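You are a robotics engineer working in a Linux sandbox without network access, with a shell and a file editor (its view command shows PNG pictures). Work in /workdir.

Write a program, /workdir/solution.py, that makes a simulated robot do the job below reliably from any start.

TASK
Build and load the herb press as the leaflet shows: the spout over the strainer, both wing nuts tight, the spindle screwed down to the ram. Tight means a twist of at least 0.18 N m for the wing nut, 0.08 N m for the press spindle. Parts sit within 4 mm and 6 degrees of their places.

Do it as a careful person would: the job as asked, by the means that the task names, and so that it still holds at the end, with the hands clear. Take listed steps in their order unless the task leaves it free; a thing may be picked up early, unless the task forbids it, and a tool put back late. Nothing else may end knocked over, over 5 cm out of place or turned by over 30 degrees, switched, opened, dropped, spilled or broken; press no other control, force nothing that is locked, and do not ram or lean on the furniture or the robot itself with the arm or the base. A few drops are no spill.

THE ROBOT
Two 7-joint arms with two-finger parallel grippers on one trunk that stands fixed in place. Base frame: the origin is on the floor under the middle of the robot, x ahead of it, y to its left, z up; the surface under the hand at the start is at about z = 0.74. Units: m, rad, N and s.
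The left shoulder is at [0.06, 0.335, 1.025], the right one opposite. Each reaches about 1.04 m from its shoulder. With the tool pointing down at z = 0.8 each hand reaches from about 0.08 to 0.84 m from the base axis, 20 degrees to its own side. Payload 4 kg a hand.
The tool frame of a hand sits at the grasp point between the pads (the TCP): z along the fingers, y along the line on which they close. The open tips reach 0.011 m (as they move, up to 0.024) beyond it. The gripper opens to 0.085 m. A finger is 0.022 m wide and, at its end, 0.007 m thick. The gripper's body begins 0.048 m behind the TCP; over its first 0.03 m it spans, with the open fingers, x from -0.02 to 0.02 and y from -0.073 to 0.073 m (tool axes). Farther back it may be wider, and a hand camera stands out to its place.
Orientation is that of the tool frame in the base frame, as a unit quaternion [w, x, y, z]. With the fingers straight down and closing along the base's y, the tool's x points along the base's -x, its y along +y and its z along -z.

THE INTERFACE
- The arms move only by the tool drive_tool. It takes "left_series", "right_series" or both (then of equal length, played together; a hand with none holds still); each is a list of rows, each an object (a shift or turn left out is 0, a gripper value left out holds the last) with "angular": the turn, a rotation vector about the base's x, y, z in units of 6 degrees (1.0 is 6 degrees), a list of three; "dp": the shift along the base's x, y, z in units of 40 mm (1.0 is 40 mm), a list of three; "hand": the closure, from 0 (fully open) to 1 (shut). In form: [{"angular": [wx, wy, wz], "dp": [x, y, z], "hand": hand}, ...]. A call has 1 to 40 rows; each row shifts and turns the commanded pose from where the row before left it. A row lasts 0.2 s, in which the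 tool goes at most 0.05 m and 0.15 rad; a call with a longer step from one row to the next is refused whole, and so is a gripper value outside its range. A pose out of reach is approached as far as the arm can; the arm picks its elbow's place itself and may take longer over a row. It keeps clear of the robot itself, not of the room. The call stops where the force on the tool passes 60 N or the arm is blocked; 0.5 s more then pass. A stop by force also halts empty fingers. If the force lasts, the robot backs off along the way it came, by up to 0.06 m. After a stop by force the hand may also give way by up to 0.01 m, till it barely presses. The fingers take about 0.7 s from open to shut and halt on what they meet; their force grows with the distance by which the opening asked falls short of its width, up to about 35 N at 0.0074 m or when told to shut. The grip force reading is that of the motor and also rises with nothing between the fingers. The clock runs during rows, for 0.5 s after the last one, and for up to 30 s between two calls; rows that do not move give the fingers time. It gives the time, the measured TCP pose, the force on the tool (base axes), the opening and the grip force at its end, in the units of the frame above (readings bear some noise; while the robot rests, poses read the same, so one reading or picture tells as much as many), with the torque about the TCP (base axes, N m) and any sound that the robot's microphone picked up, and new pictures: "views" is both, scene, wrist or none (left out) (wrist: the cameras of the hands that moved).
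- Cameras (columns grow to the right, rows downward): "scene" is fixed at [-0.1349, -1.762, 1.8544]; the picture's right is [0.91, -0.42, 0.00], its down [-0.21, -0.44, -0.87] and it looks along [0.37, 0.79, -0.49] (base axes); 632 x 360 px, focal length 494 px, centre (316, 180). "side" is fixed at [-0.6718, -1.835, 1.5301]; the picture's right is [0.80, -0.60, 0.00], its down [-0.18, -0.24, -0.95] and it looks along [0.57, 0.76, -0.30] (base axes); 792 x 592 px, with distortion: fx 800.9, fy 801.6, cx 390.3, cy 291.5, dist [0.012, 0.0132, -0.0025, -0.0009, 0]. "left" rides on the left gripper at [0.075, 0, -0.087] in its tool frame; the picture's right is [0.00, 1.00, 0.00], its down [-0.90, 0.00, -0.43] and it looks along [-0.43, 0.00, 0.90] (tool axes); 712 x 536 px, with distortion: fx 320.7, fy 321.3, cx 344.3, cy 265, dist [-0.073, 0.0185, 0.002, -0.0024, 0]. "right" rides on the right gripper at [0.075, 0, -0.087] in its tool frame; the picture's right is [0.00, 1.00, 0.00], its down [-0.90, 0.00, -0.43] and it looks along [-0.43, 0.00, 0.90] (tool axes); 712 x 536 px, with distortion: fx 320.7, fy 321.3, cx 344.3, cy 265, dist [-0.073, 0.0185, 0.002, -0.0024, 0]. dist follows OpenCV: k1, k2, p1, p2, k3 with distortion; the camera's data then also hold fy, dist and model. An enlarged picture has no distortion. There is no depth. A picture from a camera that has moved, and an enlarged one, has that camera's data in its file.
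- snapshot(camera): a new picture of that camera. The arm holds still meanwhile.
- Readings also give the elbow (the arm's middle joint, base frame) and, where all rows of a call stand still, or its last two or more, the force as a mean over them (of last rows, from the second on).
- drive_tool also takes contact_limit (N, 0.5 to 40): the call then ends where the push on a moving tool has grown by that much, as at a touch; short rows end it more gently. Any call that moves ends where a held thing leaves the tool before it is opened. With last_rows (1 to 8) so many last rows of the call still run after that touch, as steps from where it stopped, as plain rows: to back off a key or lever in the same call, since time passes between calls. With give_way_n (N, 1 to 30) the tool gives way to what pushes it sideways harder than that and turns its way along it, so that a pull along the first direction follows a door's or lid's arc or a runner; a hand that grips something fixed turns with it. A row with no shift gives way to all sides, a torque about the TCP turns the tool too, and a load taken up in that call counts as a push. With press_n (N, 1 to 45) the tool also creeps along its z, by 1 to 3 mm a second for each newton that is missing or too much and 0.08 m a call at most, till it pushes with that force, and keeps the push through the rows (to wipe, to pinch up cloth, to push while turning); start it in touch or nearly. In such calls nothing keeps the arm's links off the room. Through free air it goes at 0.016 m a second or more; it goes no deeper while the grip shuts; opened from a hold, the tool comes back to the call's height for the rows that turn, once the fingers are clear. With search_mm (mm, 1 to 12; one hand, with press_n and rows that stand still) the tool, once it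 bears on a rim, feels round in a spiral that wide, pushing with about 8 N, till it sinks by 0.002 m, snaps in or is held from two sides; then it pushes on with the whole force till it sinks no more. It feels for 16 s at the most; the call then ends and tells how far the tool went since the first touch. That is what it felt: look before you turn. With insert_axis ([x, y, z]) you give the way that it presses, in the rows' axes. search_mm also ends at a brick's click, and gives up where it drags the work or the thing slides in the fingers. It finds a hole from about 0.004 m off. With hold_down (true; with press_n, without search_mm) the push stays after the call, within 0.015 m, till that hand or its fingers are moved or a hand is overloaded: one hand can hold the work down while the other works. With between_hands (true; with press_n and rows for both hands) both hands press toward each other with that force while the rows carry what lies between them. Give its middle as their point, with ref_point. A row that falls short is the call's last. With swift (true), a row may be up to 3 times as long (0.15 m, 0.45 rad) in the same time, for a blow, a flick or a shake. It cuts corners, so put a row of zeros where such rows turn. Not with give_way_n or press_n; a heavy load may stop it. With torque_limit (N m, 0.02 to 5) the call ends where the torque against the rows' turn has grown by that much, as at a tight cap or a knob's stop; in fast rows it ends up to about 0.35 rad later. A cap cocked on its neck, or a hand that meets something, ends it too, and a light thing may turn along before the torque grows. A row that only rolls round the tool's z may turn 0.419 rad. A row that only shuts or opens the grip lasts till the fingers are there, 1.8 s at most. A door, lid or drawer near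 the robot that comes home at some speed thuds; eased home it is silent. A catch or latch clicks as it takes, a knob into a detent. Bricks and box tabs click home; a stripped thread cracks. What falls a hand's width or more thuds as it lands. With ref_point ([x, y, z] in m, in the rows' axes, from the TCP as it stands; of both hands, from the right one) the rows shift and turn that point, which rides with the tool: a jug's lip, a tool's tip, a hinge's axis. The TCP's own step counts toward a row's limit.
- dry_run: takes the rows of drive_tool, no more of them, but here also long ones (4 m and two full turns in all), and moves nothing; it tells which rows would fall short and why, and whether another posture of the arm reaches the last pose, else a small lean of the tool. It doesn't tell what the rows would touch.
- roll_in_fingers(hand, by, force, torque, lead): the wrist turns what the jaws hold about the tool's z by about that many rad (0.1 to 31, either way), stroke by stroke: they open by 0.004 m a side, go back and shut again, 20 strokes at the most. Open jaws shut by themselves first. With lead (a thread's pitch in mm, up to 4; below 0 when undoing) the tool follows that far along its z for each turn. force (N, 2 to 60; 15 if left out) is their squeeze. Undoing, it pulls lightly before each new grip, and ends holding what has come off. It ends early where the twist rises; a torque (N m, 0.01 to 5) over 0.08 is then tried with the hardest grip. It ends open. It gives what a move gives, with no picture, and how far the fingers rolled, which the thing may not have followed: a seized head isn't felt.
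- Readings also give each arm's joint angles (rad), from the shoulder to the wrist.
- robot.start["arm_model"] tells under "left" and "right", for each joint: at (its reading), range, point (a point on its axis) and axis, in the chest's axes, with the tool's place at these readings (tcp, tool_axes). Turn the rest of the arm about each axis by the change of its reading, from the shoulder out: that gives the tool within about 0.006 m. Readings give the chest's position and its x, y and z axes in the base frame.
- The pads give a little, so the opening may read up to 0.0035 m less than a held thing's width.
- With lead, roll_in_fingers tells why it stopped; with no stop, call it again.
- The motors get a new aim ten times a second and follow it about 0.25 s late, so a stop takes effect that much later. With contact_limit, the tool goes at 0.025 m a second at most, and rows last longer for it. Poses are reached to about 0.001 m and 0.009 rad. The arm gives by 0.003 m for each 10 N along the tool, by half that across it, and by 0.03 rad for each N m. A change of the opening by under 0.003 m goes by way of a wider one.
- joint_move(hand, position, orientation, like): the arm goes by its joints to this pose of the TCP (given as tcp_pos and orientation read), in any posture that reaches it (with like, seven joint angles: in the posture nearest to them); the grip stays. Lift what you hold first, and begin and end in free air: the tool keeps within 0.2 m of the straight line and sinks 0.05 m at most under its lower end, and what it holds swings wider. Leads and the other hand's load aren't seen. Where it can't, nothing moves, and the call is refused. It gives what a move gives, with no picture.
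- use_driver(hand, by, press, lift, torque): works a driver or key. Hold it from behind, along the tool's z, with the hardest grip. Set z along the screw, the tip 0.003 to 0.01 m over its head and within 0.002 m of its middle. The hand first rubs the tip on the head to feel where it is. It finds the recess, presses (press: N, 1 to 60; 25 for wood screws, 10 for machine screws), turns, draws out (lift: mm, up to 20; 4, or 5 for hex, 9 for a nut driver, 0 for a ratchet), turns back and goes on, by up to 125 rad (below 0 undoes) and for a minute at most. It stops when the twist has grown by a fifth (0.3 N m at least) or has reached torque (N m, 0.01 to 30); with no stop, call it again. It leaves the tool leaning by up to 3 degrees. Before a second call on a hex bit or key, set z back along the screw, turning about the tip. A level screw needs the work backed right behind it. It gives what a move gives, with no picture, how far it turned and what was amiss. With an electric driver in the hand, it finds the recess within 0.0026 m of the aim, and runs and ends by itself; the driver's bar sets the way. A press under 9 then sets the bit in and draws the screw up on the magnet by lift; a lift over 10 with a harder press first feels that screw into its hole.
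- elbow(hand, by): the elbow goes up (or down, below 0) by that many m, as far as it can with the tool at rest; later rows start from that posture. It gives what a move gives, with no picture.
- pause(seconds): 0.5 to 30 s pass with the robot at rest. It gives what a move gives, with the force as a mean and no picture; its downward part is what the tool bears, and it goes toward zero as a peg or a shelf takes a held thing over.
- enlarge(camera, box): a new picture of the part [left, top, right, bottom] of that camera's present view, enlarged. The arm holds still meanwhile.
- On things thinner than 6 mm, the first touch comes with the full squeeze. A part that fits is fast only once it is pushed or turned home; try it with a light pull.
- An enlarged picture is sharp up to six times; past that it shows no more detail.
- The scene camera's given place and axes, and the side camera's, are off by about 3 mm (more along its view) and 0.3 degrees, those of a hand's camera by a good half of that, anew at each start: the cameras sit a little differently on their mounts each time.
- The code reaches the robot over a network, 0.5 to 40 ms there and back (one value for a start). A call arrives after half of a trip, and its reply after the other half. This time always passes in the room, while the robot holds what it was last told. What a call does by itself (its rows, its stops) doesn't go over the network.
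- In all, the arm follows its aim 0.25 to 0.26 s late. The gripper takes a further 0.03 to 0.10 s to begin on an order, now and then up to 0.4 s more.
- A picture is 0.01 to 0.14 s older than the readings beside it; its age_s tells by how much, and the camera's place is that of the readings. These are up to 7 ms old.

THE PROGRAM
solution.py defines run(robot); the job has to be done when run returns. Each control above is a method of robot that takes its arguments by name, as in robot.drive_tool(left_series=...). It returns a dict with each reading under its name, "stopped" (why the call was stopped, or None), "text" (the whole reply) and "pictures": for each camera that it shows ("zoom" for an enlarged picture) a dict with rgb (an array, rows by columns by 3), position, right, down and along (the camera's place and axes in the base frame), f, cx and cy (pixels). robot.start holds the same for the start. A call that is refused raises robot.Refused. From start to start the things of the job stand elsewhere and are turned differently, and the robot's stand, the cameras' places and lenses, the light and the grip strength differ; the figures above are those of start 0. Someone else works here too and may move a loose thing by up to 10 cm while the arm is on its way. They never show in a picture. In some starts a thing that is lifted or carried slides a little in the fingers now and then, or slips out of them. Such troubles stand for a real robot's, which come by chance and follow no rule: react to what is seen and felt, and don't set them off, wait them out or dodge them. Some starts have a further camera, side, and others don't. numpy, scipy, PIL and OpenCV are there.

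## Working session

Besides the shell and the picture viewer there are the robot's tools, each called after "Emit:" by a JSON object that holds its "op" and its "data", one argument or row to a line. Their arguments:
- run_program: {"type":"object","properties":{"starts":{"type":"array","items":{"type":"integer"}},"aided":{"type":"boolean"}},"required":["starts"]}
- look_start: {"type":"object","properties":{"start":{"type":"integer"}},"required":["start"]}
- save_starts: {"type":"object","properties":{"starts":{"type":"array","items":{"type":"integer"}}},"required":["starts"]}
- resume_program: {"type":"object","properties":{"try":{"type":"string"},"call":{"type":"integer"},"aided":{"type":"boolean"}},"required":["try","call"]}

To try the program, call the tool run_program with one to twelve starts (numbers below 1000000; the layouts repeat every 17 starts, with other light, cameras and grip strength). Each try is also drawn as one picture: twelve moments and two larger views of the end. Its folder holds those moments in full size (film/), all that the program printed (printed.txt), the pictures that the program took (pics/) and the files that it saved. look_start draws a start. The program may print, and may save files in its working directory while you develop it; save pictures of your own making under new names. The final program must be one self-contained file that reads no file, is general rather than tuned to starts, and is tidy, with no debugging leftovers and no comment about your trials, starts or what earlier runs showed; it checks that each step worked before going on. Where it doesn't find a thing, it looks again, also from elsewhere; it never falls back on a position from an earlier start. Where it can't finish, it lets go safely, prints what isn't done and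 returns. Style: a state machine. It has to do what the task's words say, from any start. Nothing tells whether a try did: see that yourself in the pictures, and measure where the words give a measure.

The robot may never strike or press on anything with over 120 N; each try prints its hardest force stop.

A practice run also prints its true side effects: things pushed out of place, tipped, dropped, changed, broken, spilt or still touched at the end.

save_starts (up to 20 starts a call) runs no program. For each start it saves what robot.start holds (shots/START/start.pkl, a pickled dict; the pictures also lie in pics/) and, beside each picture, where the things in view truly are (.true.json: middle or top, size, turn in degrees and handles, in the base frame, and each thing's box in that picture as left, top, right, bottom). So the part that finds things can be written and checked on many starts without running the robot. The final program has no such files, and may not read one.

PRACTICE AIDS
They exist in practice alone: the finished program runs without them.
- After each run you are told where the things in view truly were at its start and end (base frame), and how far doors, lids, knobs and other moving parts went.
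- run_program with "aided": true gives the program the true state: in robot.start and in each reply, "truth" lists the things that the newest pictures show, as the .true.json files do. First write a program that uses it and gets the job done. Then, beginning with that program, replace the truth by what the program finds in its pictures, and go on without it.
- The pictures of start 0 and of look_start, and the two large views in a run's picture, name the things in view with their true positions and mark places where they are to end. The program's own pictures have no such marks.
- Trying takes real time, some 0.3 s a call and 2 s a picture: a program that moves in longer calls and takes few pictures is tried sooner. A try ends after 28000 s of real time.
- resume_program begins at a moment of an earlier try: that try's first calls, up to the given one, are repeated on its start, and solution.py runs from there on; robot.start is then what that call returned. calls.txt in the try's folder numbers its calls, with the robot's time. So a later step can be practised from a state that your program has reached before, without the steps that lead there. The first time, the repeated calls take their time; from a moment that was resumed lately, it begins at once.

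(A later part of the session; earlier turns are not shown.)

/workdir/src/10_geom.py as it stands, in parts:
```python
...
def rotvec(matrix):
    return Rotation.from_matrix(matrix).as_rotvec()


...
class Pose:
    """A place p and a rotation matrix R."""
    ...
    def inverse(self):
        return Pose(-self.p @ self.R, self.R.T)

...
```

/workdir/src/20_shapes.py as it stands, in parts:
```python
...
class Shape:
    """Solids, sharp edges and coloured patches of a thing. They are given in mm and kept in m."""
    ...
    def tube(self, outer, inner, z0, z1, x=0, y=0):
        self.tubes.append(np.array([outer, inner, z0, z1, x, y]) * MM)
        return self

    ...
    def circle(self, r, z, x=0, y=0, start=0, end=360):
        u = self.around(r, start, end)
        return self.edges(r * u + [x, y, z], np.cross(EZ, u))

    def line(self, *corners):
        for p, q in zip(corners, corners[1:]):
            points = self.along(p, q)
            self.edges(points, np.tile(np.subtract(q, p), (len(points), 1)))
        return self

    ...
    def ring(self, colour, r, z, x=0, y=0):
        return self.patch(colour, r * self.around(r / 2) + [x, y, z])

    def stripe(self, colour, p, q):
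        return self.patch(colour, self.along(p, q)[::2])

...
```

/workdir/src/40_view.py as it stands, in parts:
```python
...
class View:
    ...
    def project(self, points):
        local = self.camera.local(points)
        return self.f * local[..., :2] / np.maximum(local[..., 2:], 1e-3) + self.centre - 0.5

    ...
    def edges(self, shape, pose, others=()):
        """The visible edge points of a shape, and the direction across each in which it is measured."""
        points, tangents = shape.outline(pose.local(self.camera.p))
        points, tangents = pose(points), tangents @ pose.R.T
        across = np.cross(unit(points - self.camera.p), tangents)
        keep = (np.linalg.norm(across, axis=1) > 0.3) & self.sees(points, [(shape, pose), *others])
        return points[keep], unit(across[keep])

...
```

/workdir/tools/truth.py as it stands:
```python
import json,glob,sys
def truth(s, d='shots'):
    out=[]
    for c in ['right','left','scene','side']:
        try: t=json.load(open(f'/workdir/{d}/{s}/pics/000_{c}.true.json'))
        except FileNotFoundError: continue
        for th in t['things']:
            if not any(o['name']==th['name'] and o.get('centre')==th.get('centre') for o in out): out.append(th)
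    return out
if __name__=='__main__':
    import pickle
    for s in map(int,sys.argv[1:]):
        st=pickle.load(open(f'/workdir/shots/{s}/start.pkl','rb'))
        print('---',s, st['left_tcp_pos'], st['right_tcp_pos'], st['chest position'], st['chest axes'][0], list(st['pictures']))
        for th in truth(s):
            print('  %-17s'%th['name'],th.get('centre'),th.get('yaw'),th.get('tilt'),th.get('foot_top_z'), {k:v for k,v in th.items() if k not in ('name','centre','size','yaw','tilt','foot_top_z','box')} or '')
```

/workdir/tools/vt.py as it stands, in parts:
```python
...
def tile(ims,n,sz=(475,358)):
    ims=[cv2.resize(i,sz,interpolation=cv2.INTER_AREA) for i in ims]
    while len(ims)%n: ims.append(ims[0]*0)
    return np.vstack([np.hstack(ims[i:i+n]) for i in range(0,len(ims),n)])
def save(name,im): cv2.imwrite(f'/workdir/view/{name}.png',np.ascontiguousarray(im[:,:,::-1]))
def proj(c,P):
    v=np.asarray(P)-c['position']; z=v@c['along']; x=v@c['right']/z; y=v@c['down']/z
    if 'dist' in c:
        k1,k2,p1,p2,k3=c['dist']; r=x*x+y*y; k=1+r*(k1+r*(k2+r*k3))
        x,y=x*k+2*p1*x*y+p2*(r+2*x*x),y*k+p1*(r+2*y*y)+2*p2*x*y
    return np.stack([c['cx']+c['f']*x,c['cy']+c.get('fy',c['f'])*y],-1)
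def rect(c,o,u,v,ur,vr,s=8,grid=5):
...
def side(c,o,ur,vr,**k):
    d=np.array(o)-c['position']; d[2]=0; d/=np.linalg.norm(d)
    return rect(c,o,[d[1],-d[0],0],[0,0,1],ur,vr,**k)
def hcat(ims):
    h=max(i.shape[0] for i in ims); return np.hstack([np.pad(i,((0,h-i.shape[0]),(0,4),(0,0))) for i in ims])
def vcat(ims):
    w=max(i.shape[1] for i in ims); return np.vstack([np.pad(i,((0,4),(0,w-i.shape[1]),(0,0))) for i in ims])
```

View /workdir/view/a.png

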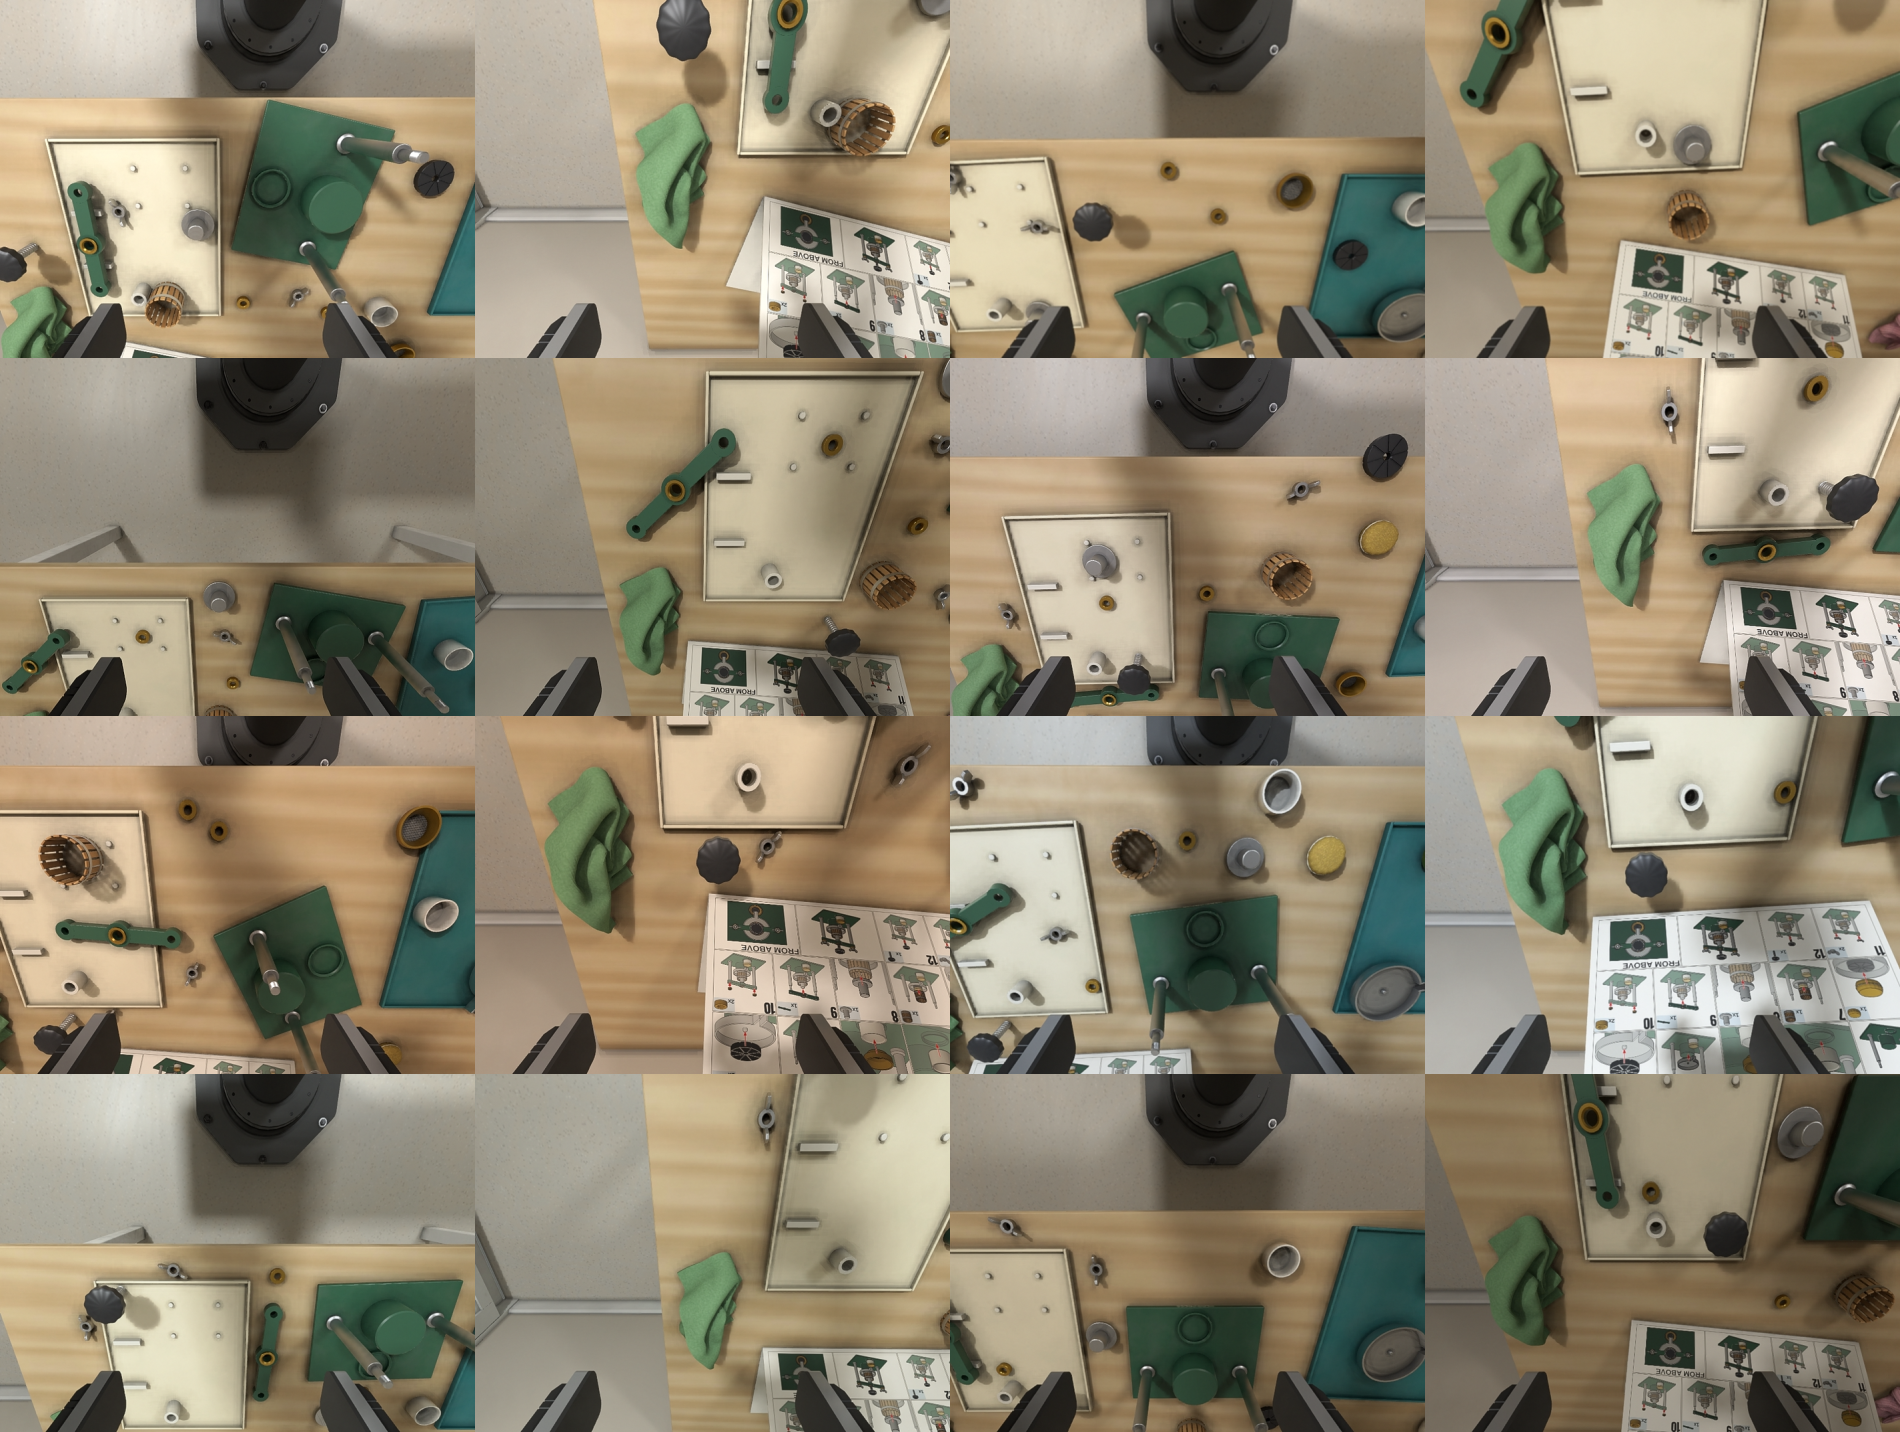

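```bash
cd /workdir && python3 - <<'E'
import pickle,sys,json
import numpy as np
for s in range(17):
    st=pickle.load(open(f'shots/{s}/start.pkl','rb'))
    c=st['pictures']['left']; d=st['pictures']['right']
    from scipy.spatial.transform import Rotation as Ro
    q=st['left_orientation']; R=Ro.from_quat([q[1],q[2],q[3],q[0]]).as_matrix()
    print(s,c['rgb'].shape,c['f'],d['f'],c['cx'],c['cy'],c.get('dist'),c.get('model'),((np.array(c['position'])-st['left_tcp_pos'])@R).round(4),(np.array(c['along'])@R).round(3))
print(st['pictures']['left'].keys())
V=pickle.load(open('data/survey10.pkl','rb')); print({k:v for k,v in V[0][1].items() if k!='rgb'})
E
cat runs/012_start12/pics/*zoom*.json | head -30; ls runs/012_start12/pics | head; cat runs/012_start12/calls.txt | cut -c1-200 | head -5; grep -l leaflet shots/*/pics/*.true.json | head
```

```text
0 (536, 712, 3) 320.7 320.7 344.3 265.0 [-0.073   0.0185  0.002  -0.0024  0.    ] radial [ 0.0749  0.0001 -0.0874] [-0.43   0.     0.903]
1 (536, 712, 3) 320.7 320.7 344.3 265.0 [-0.073   0.0185  0.002  -0.0024  0.    ] radial [ 0.075  -0.0001 -0.0878] [-0.43  -0.001  0.903]
2 (536, 712, 3) 320.7 320.7 344.3 265.0 [-0.073   0.0185  0.002  -0.0024  0.    ] radial [ 0.0754  0.0004 -0.0877] [-0.43  -0.001  0.903]
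3 (536, 712, 3) 320.7 320.7 344.3 265.0 [-0.073   0.0185  0.002  -0.0024  0.    ] radial [ 0.0746  0.0002 -0.0876] [-0.43   0.     0.903]
4 (536, 712, 3) 320.7 320.7 344.3 265.0 [-0.073   0.0185  0.002  -0.0024  0.    ] radial [ 0.0748  0.0002 -0.0877] [-0.431 -0.     0.902]
5 (536, 712, 3) 320.7 320.7 344.3 265.0 [-0.073   0.0185  0.002  -0.0024  0.    ] radial [ 0.0747  0.     -0.0875] [-0.43   0.001  0.903]
6 (536, 712, 3) 320.7 320.7 344.3 265.0 [-0.073   0.0185  0.002  -0.0024  0.    ] radial [ 0.0754 -0.0003 -0.0877] [-0.43  -0.     0.903]
7 (536, 712, 3) 320.7 320.7 344.3 265.0 [-0.073   0.0185  0.002  -0.0024  0.    ] radial [ 0.0749 -0.0001 -0.0876] [-0.43   0.     0.903]
8 (536, 712, 3) 320.7 320.7 344.3 265.0 [-0.073   0.0185  0.002  -0.0024  0.    ] radial [ 0.0753  0.0004 -0.0877] [-0.429  0.001  0.903]
9 (536, 712, 3) 320.7 320.7 344.3 265.0 [-0.073   0.0185  0.002  -0.0024  0.    ] radial [ 0.0751 -0.0003 -0.0877] [-0.431 -0.     0.902]
10 (536, 712, 3) 320.7 320.7 344.3 265.0 [-0.073   0.0185  0.002  -0.0024  0.    ] radial [ 0.0747  0.0003 -0.0879] [-0.432  0.     0.902]
11 (536, 712, 3) 320.7 320.7 344.3 265.0 [-0.073   0.0185  0.002  -0.0024  0.    ] radial [ 0.0755 -0.0001 -0.0876] [-0.429 -0.001  0.903]
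12 (536, 712, 3) 320.7 320.7 344.3 265.0 [-0.073   0.0185  0.002  -0.0024  0.    ] radial [ 0.0753 -0.0002 -0.0877] [-0.431  0.001  0.902]
13 (536, 712, 3) 320.7 320.7 344.3 265.0 [-0.073   0.0185  0.002  -0.0024  0.    ] radial [ 0.0755  0.     -0.0876] [-0.431  0.001  0.902]
14 (536, 712, 3) 320.7 320.7 344.3 265.0 [-0.073   0.0185  0.002  -0.0024  0.    ] radial [ 0.0749 -0.0001 -0.0874] [-0.43  -0.001  0.903]
15 (536, 712, 3) 320.7 320.7 344.3 265.0 [-0.073   0.0185  0.002  -0.0024  0.    ] radial [ 0.0755  0.0001 -0.0877] [-0.43  -0.001  0.903]
16 (536, 712, 3) 320.7 320.7 344.3 265.0 [-0.073   0.0185  0.002  -0.0024  0.    ] radial [ 0.0753 -0.0002 -0.088 ] [-0.432  0.001  0.902]
dict_keys(['position', 'right', 'down', 'along', 'f', 'cx', 'cy', 'fy', 'dist', 'model', 'age_s', 'rgb'])
{'position': array([0.3248, 0.1393, 1.1764]), 'right': array([-0.0014,  1.    , -0.0018]), 'down': array([0.9013, 0.0021, 0.4333]), 'along': array([ 0.4333, -0.001 , -0.9013]), 'f': 430.8, 'cx': 335.2, 'cy': 388.7, 'age_s': 0.078}
{"position": [0.325, 0.1407, 1.1776], "right": [0.0003, 1.0, 0.0008], "down": [0.9024, -0.0006, 0.4311], "along": [0.4311, 0.0006, -0.9024], "f": 430.8, "cx": 335.2, "cy": 388.7, "age_s": 0.047}{"position": [0.3247, -0.4392, 1.1766], "right": [0.0006, 1.0, 0.0013], "down": [0.9023, -0.0012, 0.4311], "along": [0.4311, 0.001, -0.9023], "f": 430.8, "cx": 335.2, "cy": 388.7, "age_s": 0.038}{"position": [0.3244, 0.4399, 1.1767], "right": [0.0001, 1.0, 0.0008], "down": [0.9024, -0.0003, 0.431], "along": [0.431, 0.0007, -0.9024], "f": 430.8, "cx": 335.2, "cy": 388.7, "age_s": 0.037}{"position": [0.3258, -0.14, 1.1768], "right": [0.0006, 1.0, 0.0014], "down": [0.902, -0.0011, 0.4317], "along": [0.4317, 0.0011, -0.902], "f": 430.8, "cx": 335.2, "cy": 388.7, "age_s": 0.041}{"position":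 [0.5304, 0.4409, 1.1636], "right": [0.0017, 1.0, 0.0026], "down": [0.8138, -0.0028, 0.5812], "along": [0.5812, 0.0012, -0.8138], "f": 430.8, "cx": 335.2, "cy": 388.7, "age_s": 0.048}{"position": [0.5286, -0.1405, 1.1631], "right": [0.001, 1.0, 0.0028], "down": [0.8138, -0.0024, 0.5812], "along": [0.5812, 0.0018, -0.8138], "f": 430.8, "cx": 335.2, "cy": 388.7, "age_s": 0.039}{"position": [0.5304, 0.1391, 1.1643], "right": [0.001, 1.0, 0.0031], "down": [0.8139, -0.0027, 0.5809], "along": [0.581, 0.0019, -0.8139], "f": 430.8, "cx": 335.2, "cy": 388.7, "age_s": 0.036}{"position": [0.5307, -0.4406, 1.1609], "right": [0.0005, 1.0, 0.0033], "down": [0.8138, -0.0023, 0.5811], "along": [0.5811, 0.0024, -0.8138], "f": 430.8, "cx": 335.2, "cy": 388.7, "age_s": 0.041}000_left.json
000_left.png
000_right.json
000_right.png
000_scene.json
000_scene.png
000_side.json
000_side.png
002_zoom.json
002_zoom.png
1 1.8 s drive_tool
2 1.9 s enlarge
3 1.9 s enlarge
4 6.2 s drive_tool
5 6.2 s enlarge
```

```bash
cd /workdir && python3 - <<'E'
import pickle,sys,math
sys.path.insert(0,'tools')
from vt import *
from truth import truth
ims=[]
for s,i in ((0,1),(0,7),(13,7)):
    V=pickle.load(open(f'data/survey{s}.pkl','rb'))
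    t=[t for t in truth(s) if t['name'].startswith('cream')][0]; print(t)
    a=math.radians(t['yaw']); u=[math.cos(a),math.sin(a),0]; v=[-math.sin(a),math.cos(a),0]
    ims.append(rect(V[i][1],[*t['centre'][:2],0.745],u,v,(-130,130),(-160,160),s=2.4,grid=20))
save('a',hcat(ims))
import json,glob
for s in range(17):
    for t in truth(s):
        if 'leaflet' in t['name']: print(s,t)
E
grep -h -o "press leaflet[^;]*" -r runs/*/printed.txt | sort | uniq | head
```

```text
{'name': 'cream parts tray', 'centre': [0.545, -0.365, 0.76], 'size': [0.24, 0.3, 0.04], 'yaw': -90.0, 'tilt': 0, 'foot_top_z': [0.74, 0.78], 'box': [153, 109, 361, 325]}
{'name': 'cream parts tray', 'centre': [0.545, -0.365, 0.76], 'size': [0.24, 0.3, 0.04], 'yaw': -90.0, 'tilt': 0, 'foot_top_z': [0.74, 0.78], 'box': [153, 109, 361, 325]}
{'name': 'cream parts tray', 'centre': [0.595, -0.215, 0.76], 'size': [0.24, 0.3, 0.04], 'yaw': -90.0, 'tilt': 0, 'foot_top_z': [0.74, 0.78], 'box': [194, 181, 378, 362]}
```

View /workdir/view/a.png

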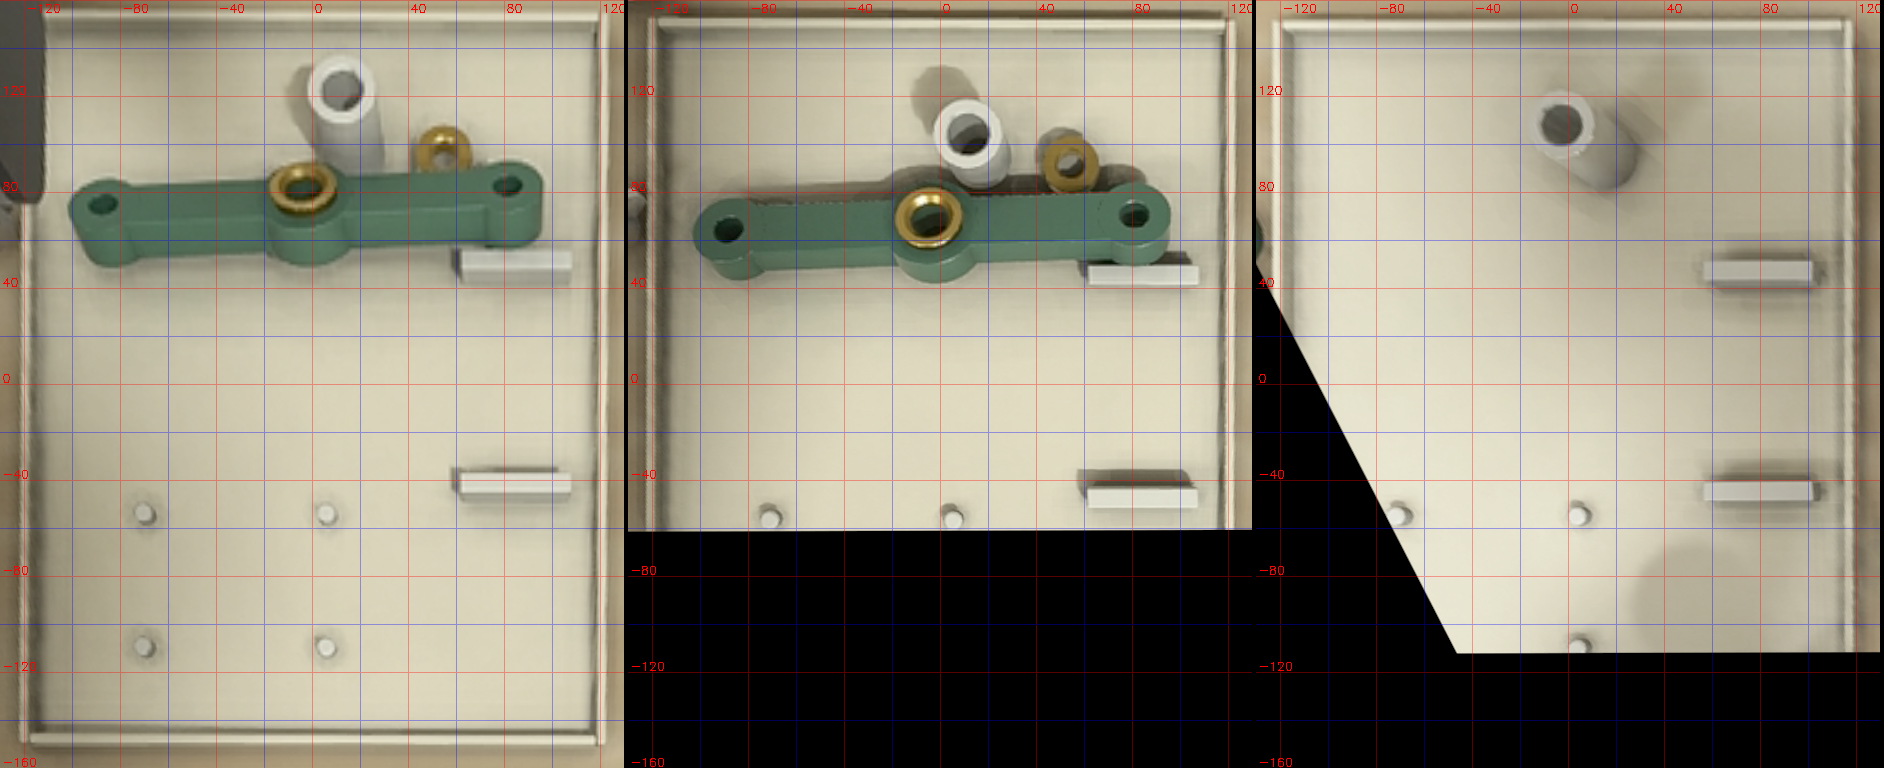

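```bash
cd /workdir && python3 - <<'E'
import pickle,sys,math
sys.path.insert(0,'tools')
from vt import *
ims=[]
V=pickle.load(open(f'data/survey12.pkl','rb'))
st=pickle.load(open('shots/12/start.pkl','rb'))
a=math.radians(-86); u=np.array([math.cos(a),math.sin(a),0]); v=np.array([-math.sin(a),math.cos(a),0])
o=np.array([0.801,-0.311,0.74])
for i in (7,5): ims.append(rect(V[i][1],o,u,v,(-260,260),(-160,160),s=1.7,grid=20))
r=[]
for k in st['pictures']:
    if k in('scene','side'):
        c=st['pictures'][k]; p=proj(c,o+[0,0,.13]); h=int(c['f']*0.14)
        r.append(cv2.resize(c['rgb'][max(0,int(p[1])-h):int(p[1])+h,int(p[0])-h:int(p[0])+h],(700,700),interpolation=cv2.INTER_CUBIC)); print(k,p,h)
save('a',vcat([hcat(ims),hcat(r)]))
E
```

```text
scene [360.13571508 299.50283424] 69
side [259.91044555 259.15178461] 112
```

View /workdir/view/a.png

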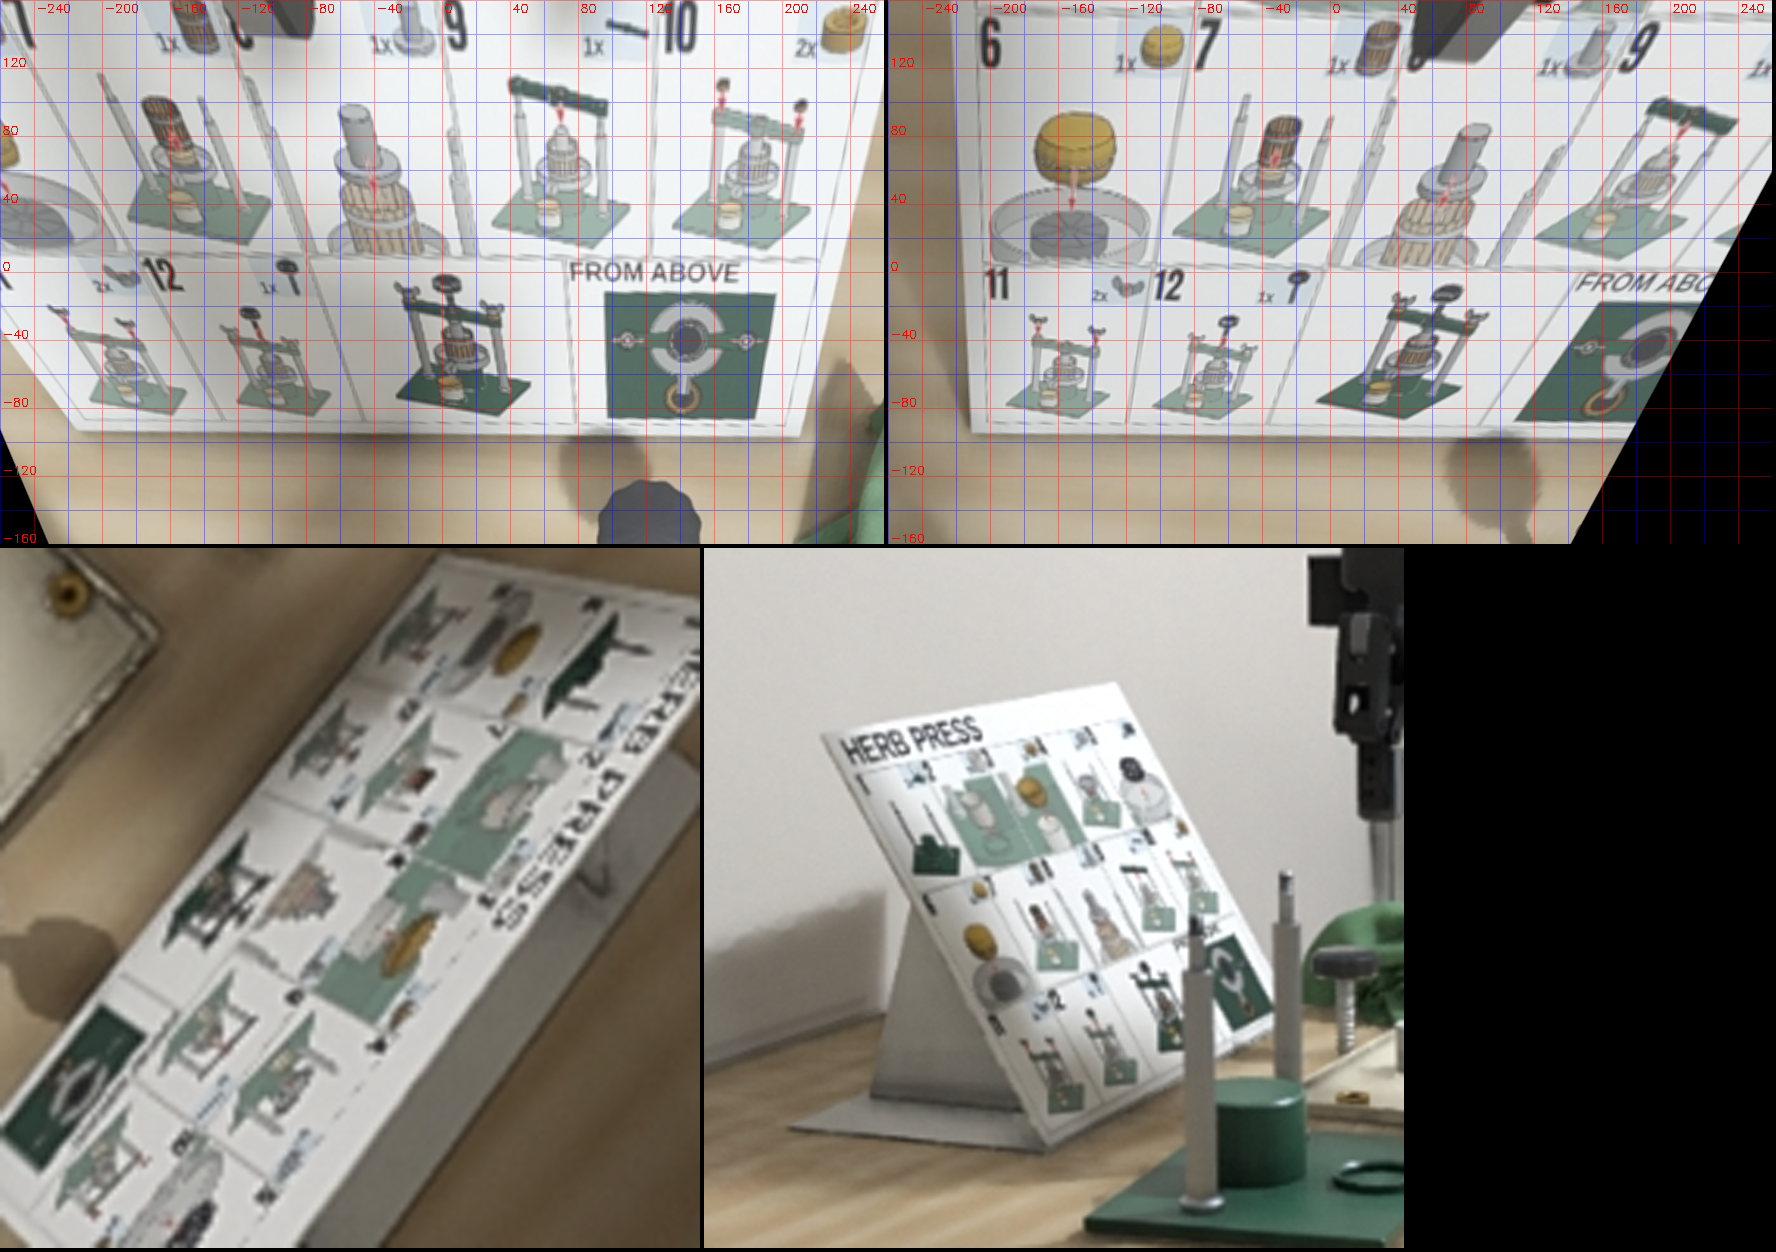

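```bash
cd /workdir && python3 - <<'E'
import pickle,sys,math
sys.path.insert(0,'tools')
from vt import *
V=pickle.load(open('runs/004_start14/views.pkl','rb'))
print([(v[0],v[1]) for v in V])
save('a',tile([v[2]['rgb'] for v in V],6,(330,248)))
E
python3 tools/truth.py 14
```

```text
[('press ram', -20), ('press ram', 25), ('press beam', -20), ('press beam', 25), ('brass collar', -20), ('brass collar', 25), ('wing nut', -20), ('wing nut', 25), ('press spindle', -20), ('press spindle', 25), ('stave basket', -20), ('stave basket', 25), ('oil cup', -20), ('oil cup', 25), ('brass strainer', -20), ('brass strainer', 25), ('drip pan', -20), ('drip pan', 25), ('drain disc', -20), ('drain disc', 25), ('herb bag', -20), ('herb bag', 25)]
--- 14 [0.4855, 0.2442, 1.0012] [0.4383, -0.1396, 1.0542] [0.0001, 0.0, 1.0247] [1.0, 0.0004, 0.0] ['scene', 'right', 'left', 'side']
  press frame       [0.555, 0.088, 0.833] -90.0 0 [0.74, 0.926] 
  oil cup           [0.355, 0.088, 0.755] 4.0 0 [0.74, 0.77] 
  brass strainer    [0.378, 0.239, 0.749] -114.0 0 [0.74, 0.758] 
  drip pan          [0.591, 0.439, 0.757] 91.0 0 [0.745, 0.769] 
  drain disc        [0.421, 0.444, 0.75] 64.0 0 [0.745, 0.756] 
  herb bag          [0.741, 0.281, 0.752] 2.0 0 [0.74, 0.765] 
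  stave basket      [0.414, -0.193, 0.772] 13.0 0 [0.745, 0.8] 
  press ram         [0.361, -0.065, 0.761] -108.0 0 [0.74, 0.782] 
  press beam        [0.472, -0.366, 0.759] 86.0 5 [0.74, 0.778] 
  brass collar      [0.349, 0.15, 0.744] -19.0 0 [0.74, 0.749] 
  brass collar      [0.518, -0.303, 0.749] 134.0 0 [0.745, 0.754] 
  wing nut          [0.397, 0.018, 0.75] 45.0 0 [0.74, 0.761] 
  wing nut          [0.405, -0.321, 0.755] 165.0 0 [0.745, 0.766] 
  press spindle     [0.599, -0.074, 0.779] 15.0 0 [0.74, 0.818] 
  teal parts tray   [0.485, 0.418, 0.746] -90.0 0 [0.74, 0.752] 
  cream parts tray  [0.495, -0.215, 0.76] -90.0 0 [0.74, 0.78] 
```

View /workdir/view/a.png

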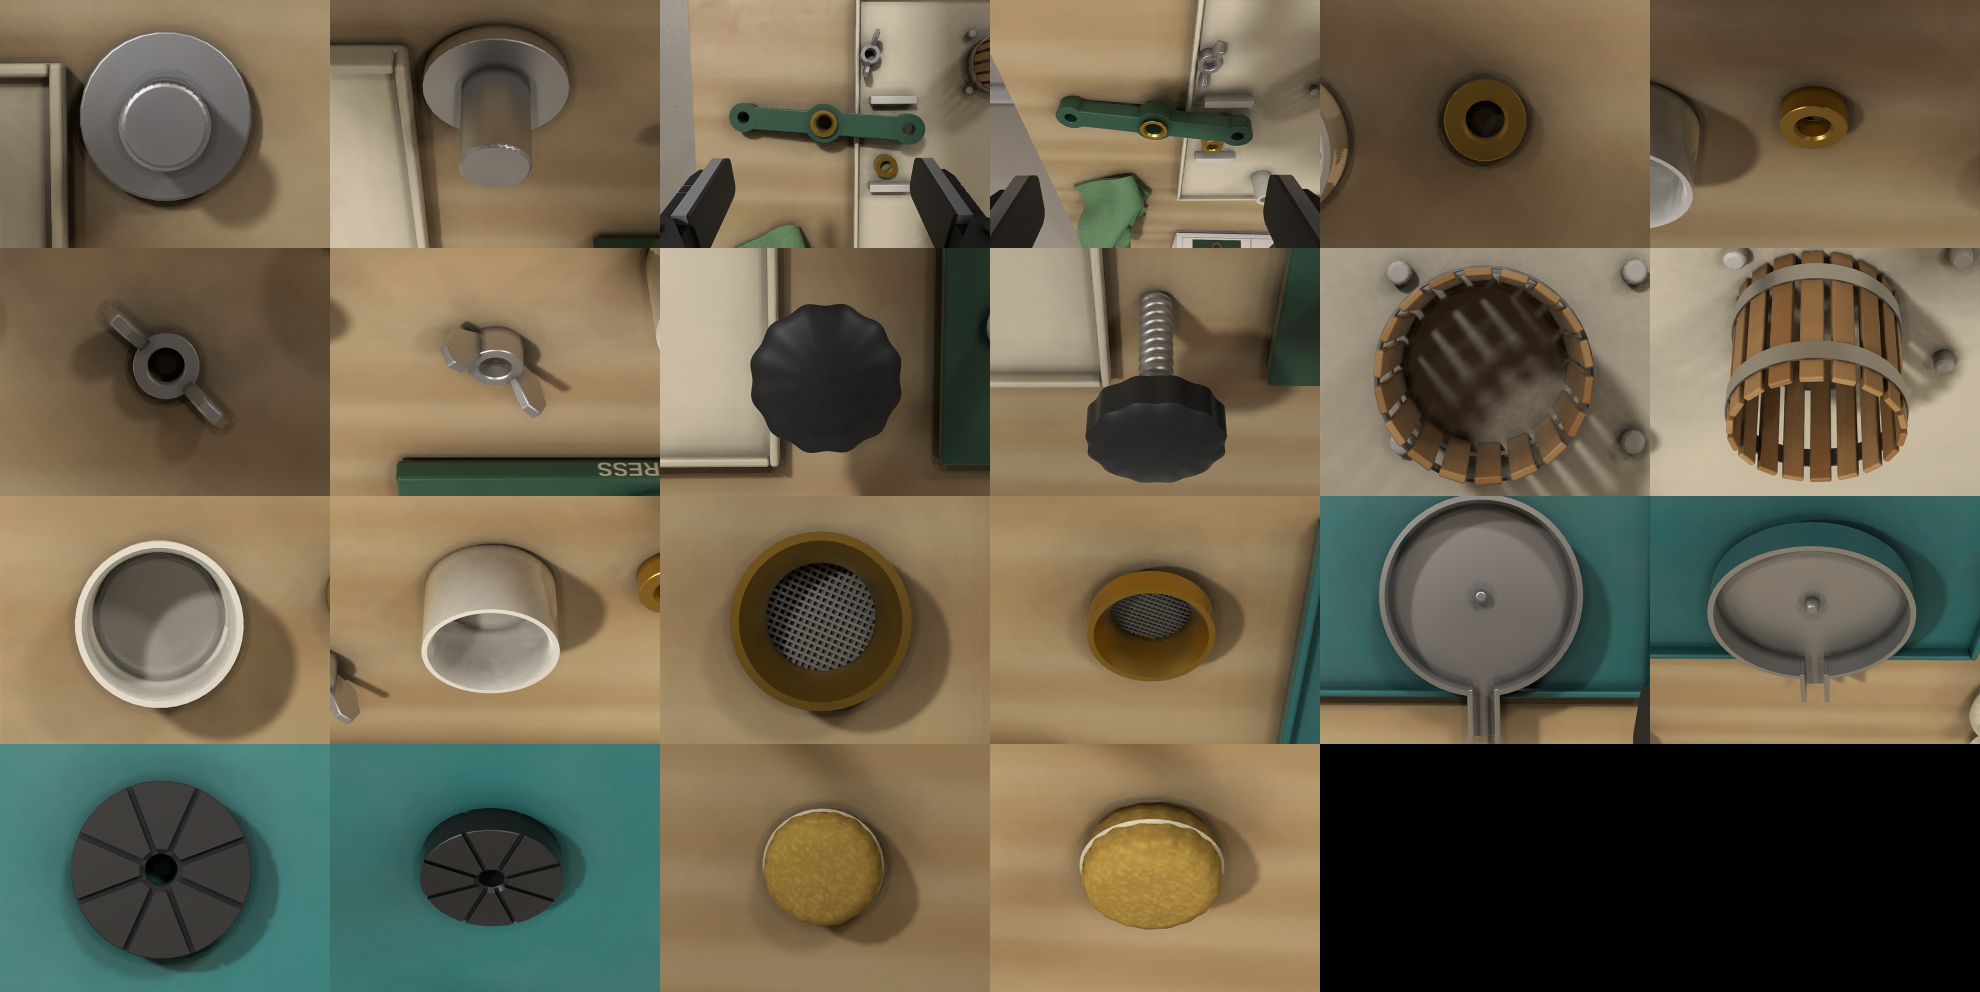

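```bash
cd /workdir && cat > src/30_parts.py <<'E'


def frame_shape():
    s = Shape(3).box(-110, 110, -90, 90, 0, 12).tube(28, 23.7, 12, 19, 0, -54).tube(35, 0, 12, 63.5, 0, 30)
    s.line((-110, -90, 12), (110, -90, 12), (110, 90, 12), (-110, 90, 12), (-110, -90, 12))
    s.circle(28, 19, 0, -54).circle(23.7, 19, 0, -54).circle(34, 63.5, 0, 30).side(35, 14, 61, 0, 30)
    for x in (-80, 80):
        s.tube(13, 0, 12, 16, x, 30).tube(8.5, 0, 12, 153, x, 30).tube(4.7, 0, 153, 186, x, 30)
        s.circle(13, 15, x, 30).side(8.5, 20, 150, x, 30).side(4.7, 157, 184, x, 30)
        s.stripe("green", (1.28 * x, -83, 12), (1.28 * x, 83, 12)).stripe("green", (0, x, 12), (x, x, 12))
    return s.ring("green", 28, 63.5, 0, 30)


def tray_shape(colour):
    s = Shape(6).box(-120, 120, -150, 150, 0, 5)
    for sign in (1, -1):
        s.box(*sorted((sign * 116, sign * 120)), -150, 150, 0, 12)
        s.box(-120, 120, *sorted((sign * 146, sign * 150)), 0, 12)
        s.stripe(colour, (sign * 104, -134, 5), (sign * 104, 134, 5))
        s.stripe(colour, (-104, sign * 134, 5), (104, sign * 134, 5))
    for x, y in ((120, 150), (116, 146)):
        s.line((-x, -y, 12), (x, -y, 12), (x, y, 12), (-x, y, 12), (-x, -y, 12))
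    return s


def fitted_tray_shape():
    s = tray_shape("cream").tube(13, 0, 5, 40, 15, 95).circle(13, 40, 15, 95).circle(8, 40, 15, 95)
    for y in (-45, 45):
        s.box(60, 104, y - 4, y + 4, 5, 17)
        s.line((60, y - 4, 17), (104, y - 4, 17)).line((60, y + 4, 17), (104, y + 4, 17))
    for x in (-70, 5):
        s.tube(4, 0, 5, 13, x, -55).tube(4, 0, 5, 13, x, -110)
    return s


def leaflet_shape():
    s = Shape(6)
    for step in range(1, 16):
        s.box(-210, 210, step * 12, 190, 0, step * 16.7)
    s.line((-210, 130, 183), (-210, 0, 2), (210, 0, 2), (210, 130, 183))
    s.stripe("paper", (-200, 3, 6), (200, 3, 6)).stripe("paper", (-204, 5, 9), (-204, 100, 141))
    return s.stripe("paper", (204, 5, 9), (204, 100, 141)).stripe("green", (98, 13, 20), (175, 13, 20))


def cup_shape():
    s = Shape().tube(23, 20.5, 0, 30).tube(23, 0, 0, 3)
    s.circle(23, 30).circle(20.5, 30).circle(23, 0.5).side(23, 2, 29)
    return s.ring("white", 21.7, 30).ring("white", 15, 26)


def strainer_shape():
    s = Shape().tube(24.7, 22.3, 7, 18).tube(19, 0, 0, 3).tube(20.5, 18, 3, 7)
    s.circle(24.7, 18).circle(22.3, 18).circle(24.7, 7).circle(15.5, 3).side(24.7, 8, 17)
    return s.ring("brass", 23.5, 18).ring("brass", 21.5, 15).ring("steel", 5, 3)


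def pan_shape():
    s = Shape(3).tube(52, 49, 5, 24).tube(52, 0, 5, 9).tube(39, 36, 0, 5).tube(3.7, 0, 9, 18)
    s.box(-8.2, 8.2, -78, -50, 5, 16)
    s.circle(52, 24, start=-78, end=258).circle(49, 24, start=-78, end=258).circle(52, 5, start=-78, end=258)
    s.side(52, 6, 23).line((-8.2, -53, 16), (-8.2, -78, 16)).line((8.2, -53, 16), (8.2, -78, 16))
    return s.ring("steel", 36, 9).stripe("steel", (-3, -55, 12), (-3, -76, 12)).stripe("steel", (3, -55, 12), (3, -76, 12))


def disc_shape():
    s = Shape().tube(25, 4.5, 0, 11)
    s.circle(25, 11).circle(25, 0.5).circle(4.5, 10).side(25, 1, 10)
    return s.ring("black", 21.5, 11).ring("black", 12, 11)


def bag_shape():
    s = Shape().tube(23.5, 0, 5, 20).tube(20, 0, 0, 25)
    s.circle(24, 12.5).circle(22.3, 21.5).side(24, 9, 16)
    return s.ring("yellow", 18, 24).ring("yellow", 9, 25)


def basket_shape():
    s = Shape().tube(29.3, 26, 0, 55)
    s.circle(28.8, 55).circle(26, 55).circle(28.8, 0.5).side(29.3, 2, 54)
    return s.ring("brown", 27.4, 55).ring("brown", 27.4, 36).ring("brown", 27.4, 22)


def ram_shape():
    s = Shape().tube(25.5, 0, 0, 7).tube(11.5, 0, 7, 42)
    s.circle(25.5, 7).circle(11.2, 42).circle(25.5, 0.5).side(11.5, 10, 40)
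    return s.ring("steel", 22, 7).ring("steel", 6, 42)


def beam_shape():
    s = Shape().box(-70, -14, -10.5, 10.5, 0, 16).box(14, 70, -10.5, 10.5, 0, 16)
    s.tube(18.5, 7.5, 0, 16).tube(13, 7.5, 16, 20).circle(13, 20).circle(7.5, 18).ring("brass", 11, 20)
    for sign in (1, -1):
        s.tube(14, 5.5, 0, 16, sign * 80).circle(5.5, 16, sign * 80).side(14, 1, 15, sign * 80)
        for z in (0.5, 15.5):
            s.circle(14, z, sign * 80, start=90 - sign * 90 - 125, end=90 - sign * 90 + 125)
            s.circle(18.5, z, start=sign * 90 - 50, end=sign * 90 + 50)
            s.line((-69, sign * 10.5, z), (-17, sign * 10.5, z)).line((17, sign * 10.5, z), (69, sign * 10.5, z))
        s.stripe("green", (sign * 20, 0, 16), (sign * 72, 0, 16)).ring("green", 10, 16, sign * 80)
    return s


def collar_shape():
    s = Shape(1.5).tube(11.25, 5.3, 0, 9)
    s.circle(11.25, 8.7).circle(5.3, 7.8).circle(11.25, 0.5).side(11.25, 1, 8)
    return s.ring("brass", 9, 9)


def nut_shape():
    s = Shape(1.5).tube(9.2, 5, 0, 10).circle(9.2, 9.7).circle(5, 9.5).circle(9.2, 0.5).ring("steel", 7.2, 10)
    for sign in (1, -1):
        s.box(*sorted((sign * 9, sign * 15)), -2, 2, 2, 13).box(*sorted((sign * 14, sign * 23)), -2, 2, 10, 20)
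        for y in (-2, 2):
            s.line((sign * 9.5, y, 11), (sign * 15, y, 19), (sign * 20, y, 21), (sign * 23.5, y, 16))
        s.stripe("steel", (sign * 11, 0, 14), (sign * 22, 0, 19))
    return s


def spindle_shape():
    s = Shape().tube(6.7, 0, 0, 62).tube(25, 0, 62, 77)
    s.circle(24.8, 76.5).circle(24.8, 63).side(6.5, 3, 58).side(25, 64, 76)
    return s.ring("black", 21, 77).ring("black", 10, 78).ring("black", 3, 78)
E
cat > tools/lib.py <<'E'
import glob,pickle,sys,math,json
sys.path.insert(0,'/workdir/tools')
from vt import *
from truth import truth
def build(upto='99'):
    src=''.join(open(f).read() for f in sorted(glob.glob('/workdir/src/[0-9]*.py')) if f.split('/')[-1][:2]<=upto)
    open('/workdir/dev/built.py','w').write(src)
    sys.path.insert(0,'/workdir/dev')
    import built
    return built
def overlay(S,view,items,k=1,others=()):
    im=cv2.resize(view.rgb,None,fx=k,fy=k,interpolation=cv2.INTER_CUBIC)
    im=(255*(im/255.)**0.75).astype(np.uint8)
    for shape,pose in items:
        p,_=view.edges(shape,pose,others)
        for q in view.project(p): cv2.circle(im,tuple(int(v*16) for v in ((q+.5)*k-.5)),20,(255,0,0),-1,cv2.LINE_AA,4)
    return im
E
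cat > dev/t6.py <<'E'
import sys; sys.path.insert(0,'/workdir/tools')
from lib import *
S=build('40'); from built import *
from scipy.spatial.transform import Rotation
V=pickle.load(open('data/survey0.pkl','rb'))
def campose(z): return Pose(z['position'],Rotation.from_matrix(np.array([z['right'],z['down'],z['along']]).T).as_matrix())
ms=[]
for f in glob.glob('data/survey*.pkl'):
    for h,z,p,R,g in pickle.load(open(f,'rb')):
        m=Pose(p,R).inverse()@campose(z); ms.append(np.r_[m.p*1000,rotvec(m.R)*1000])
ms=np.array(ms); print(ms.mean(0),ms.std(0))
E
python3 dev/t6.py
```

```text
[ 7.51189180e+01  1.04377535e-03 -8.72553789e+01 -3.49117186e+02
 -3.49027705e+02  1.54214597e+03] [0.28110683 0.27838931 0.40890457 1.22074917 1.17012675 1.0763236 ]
```

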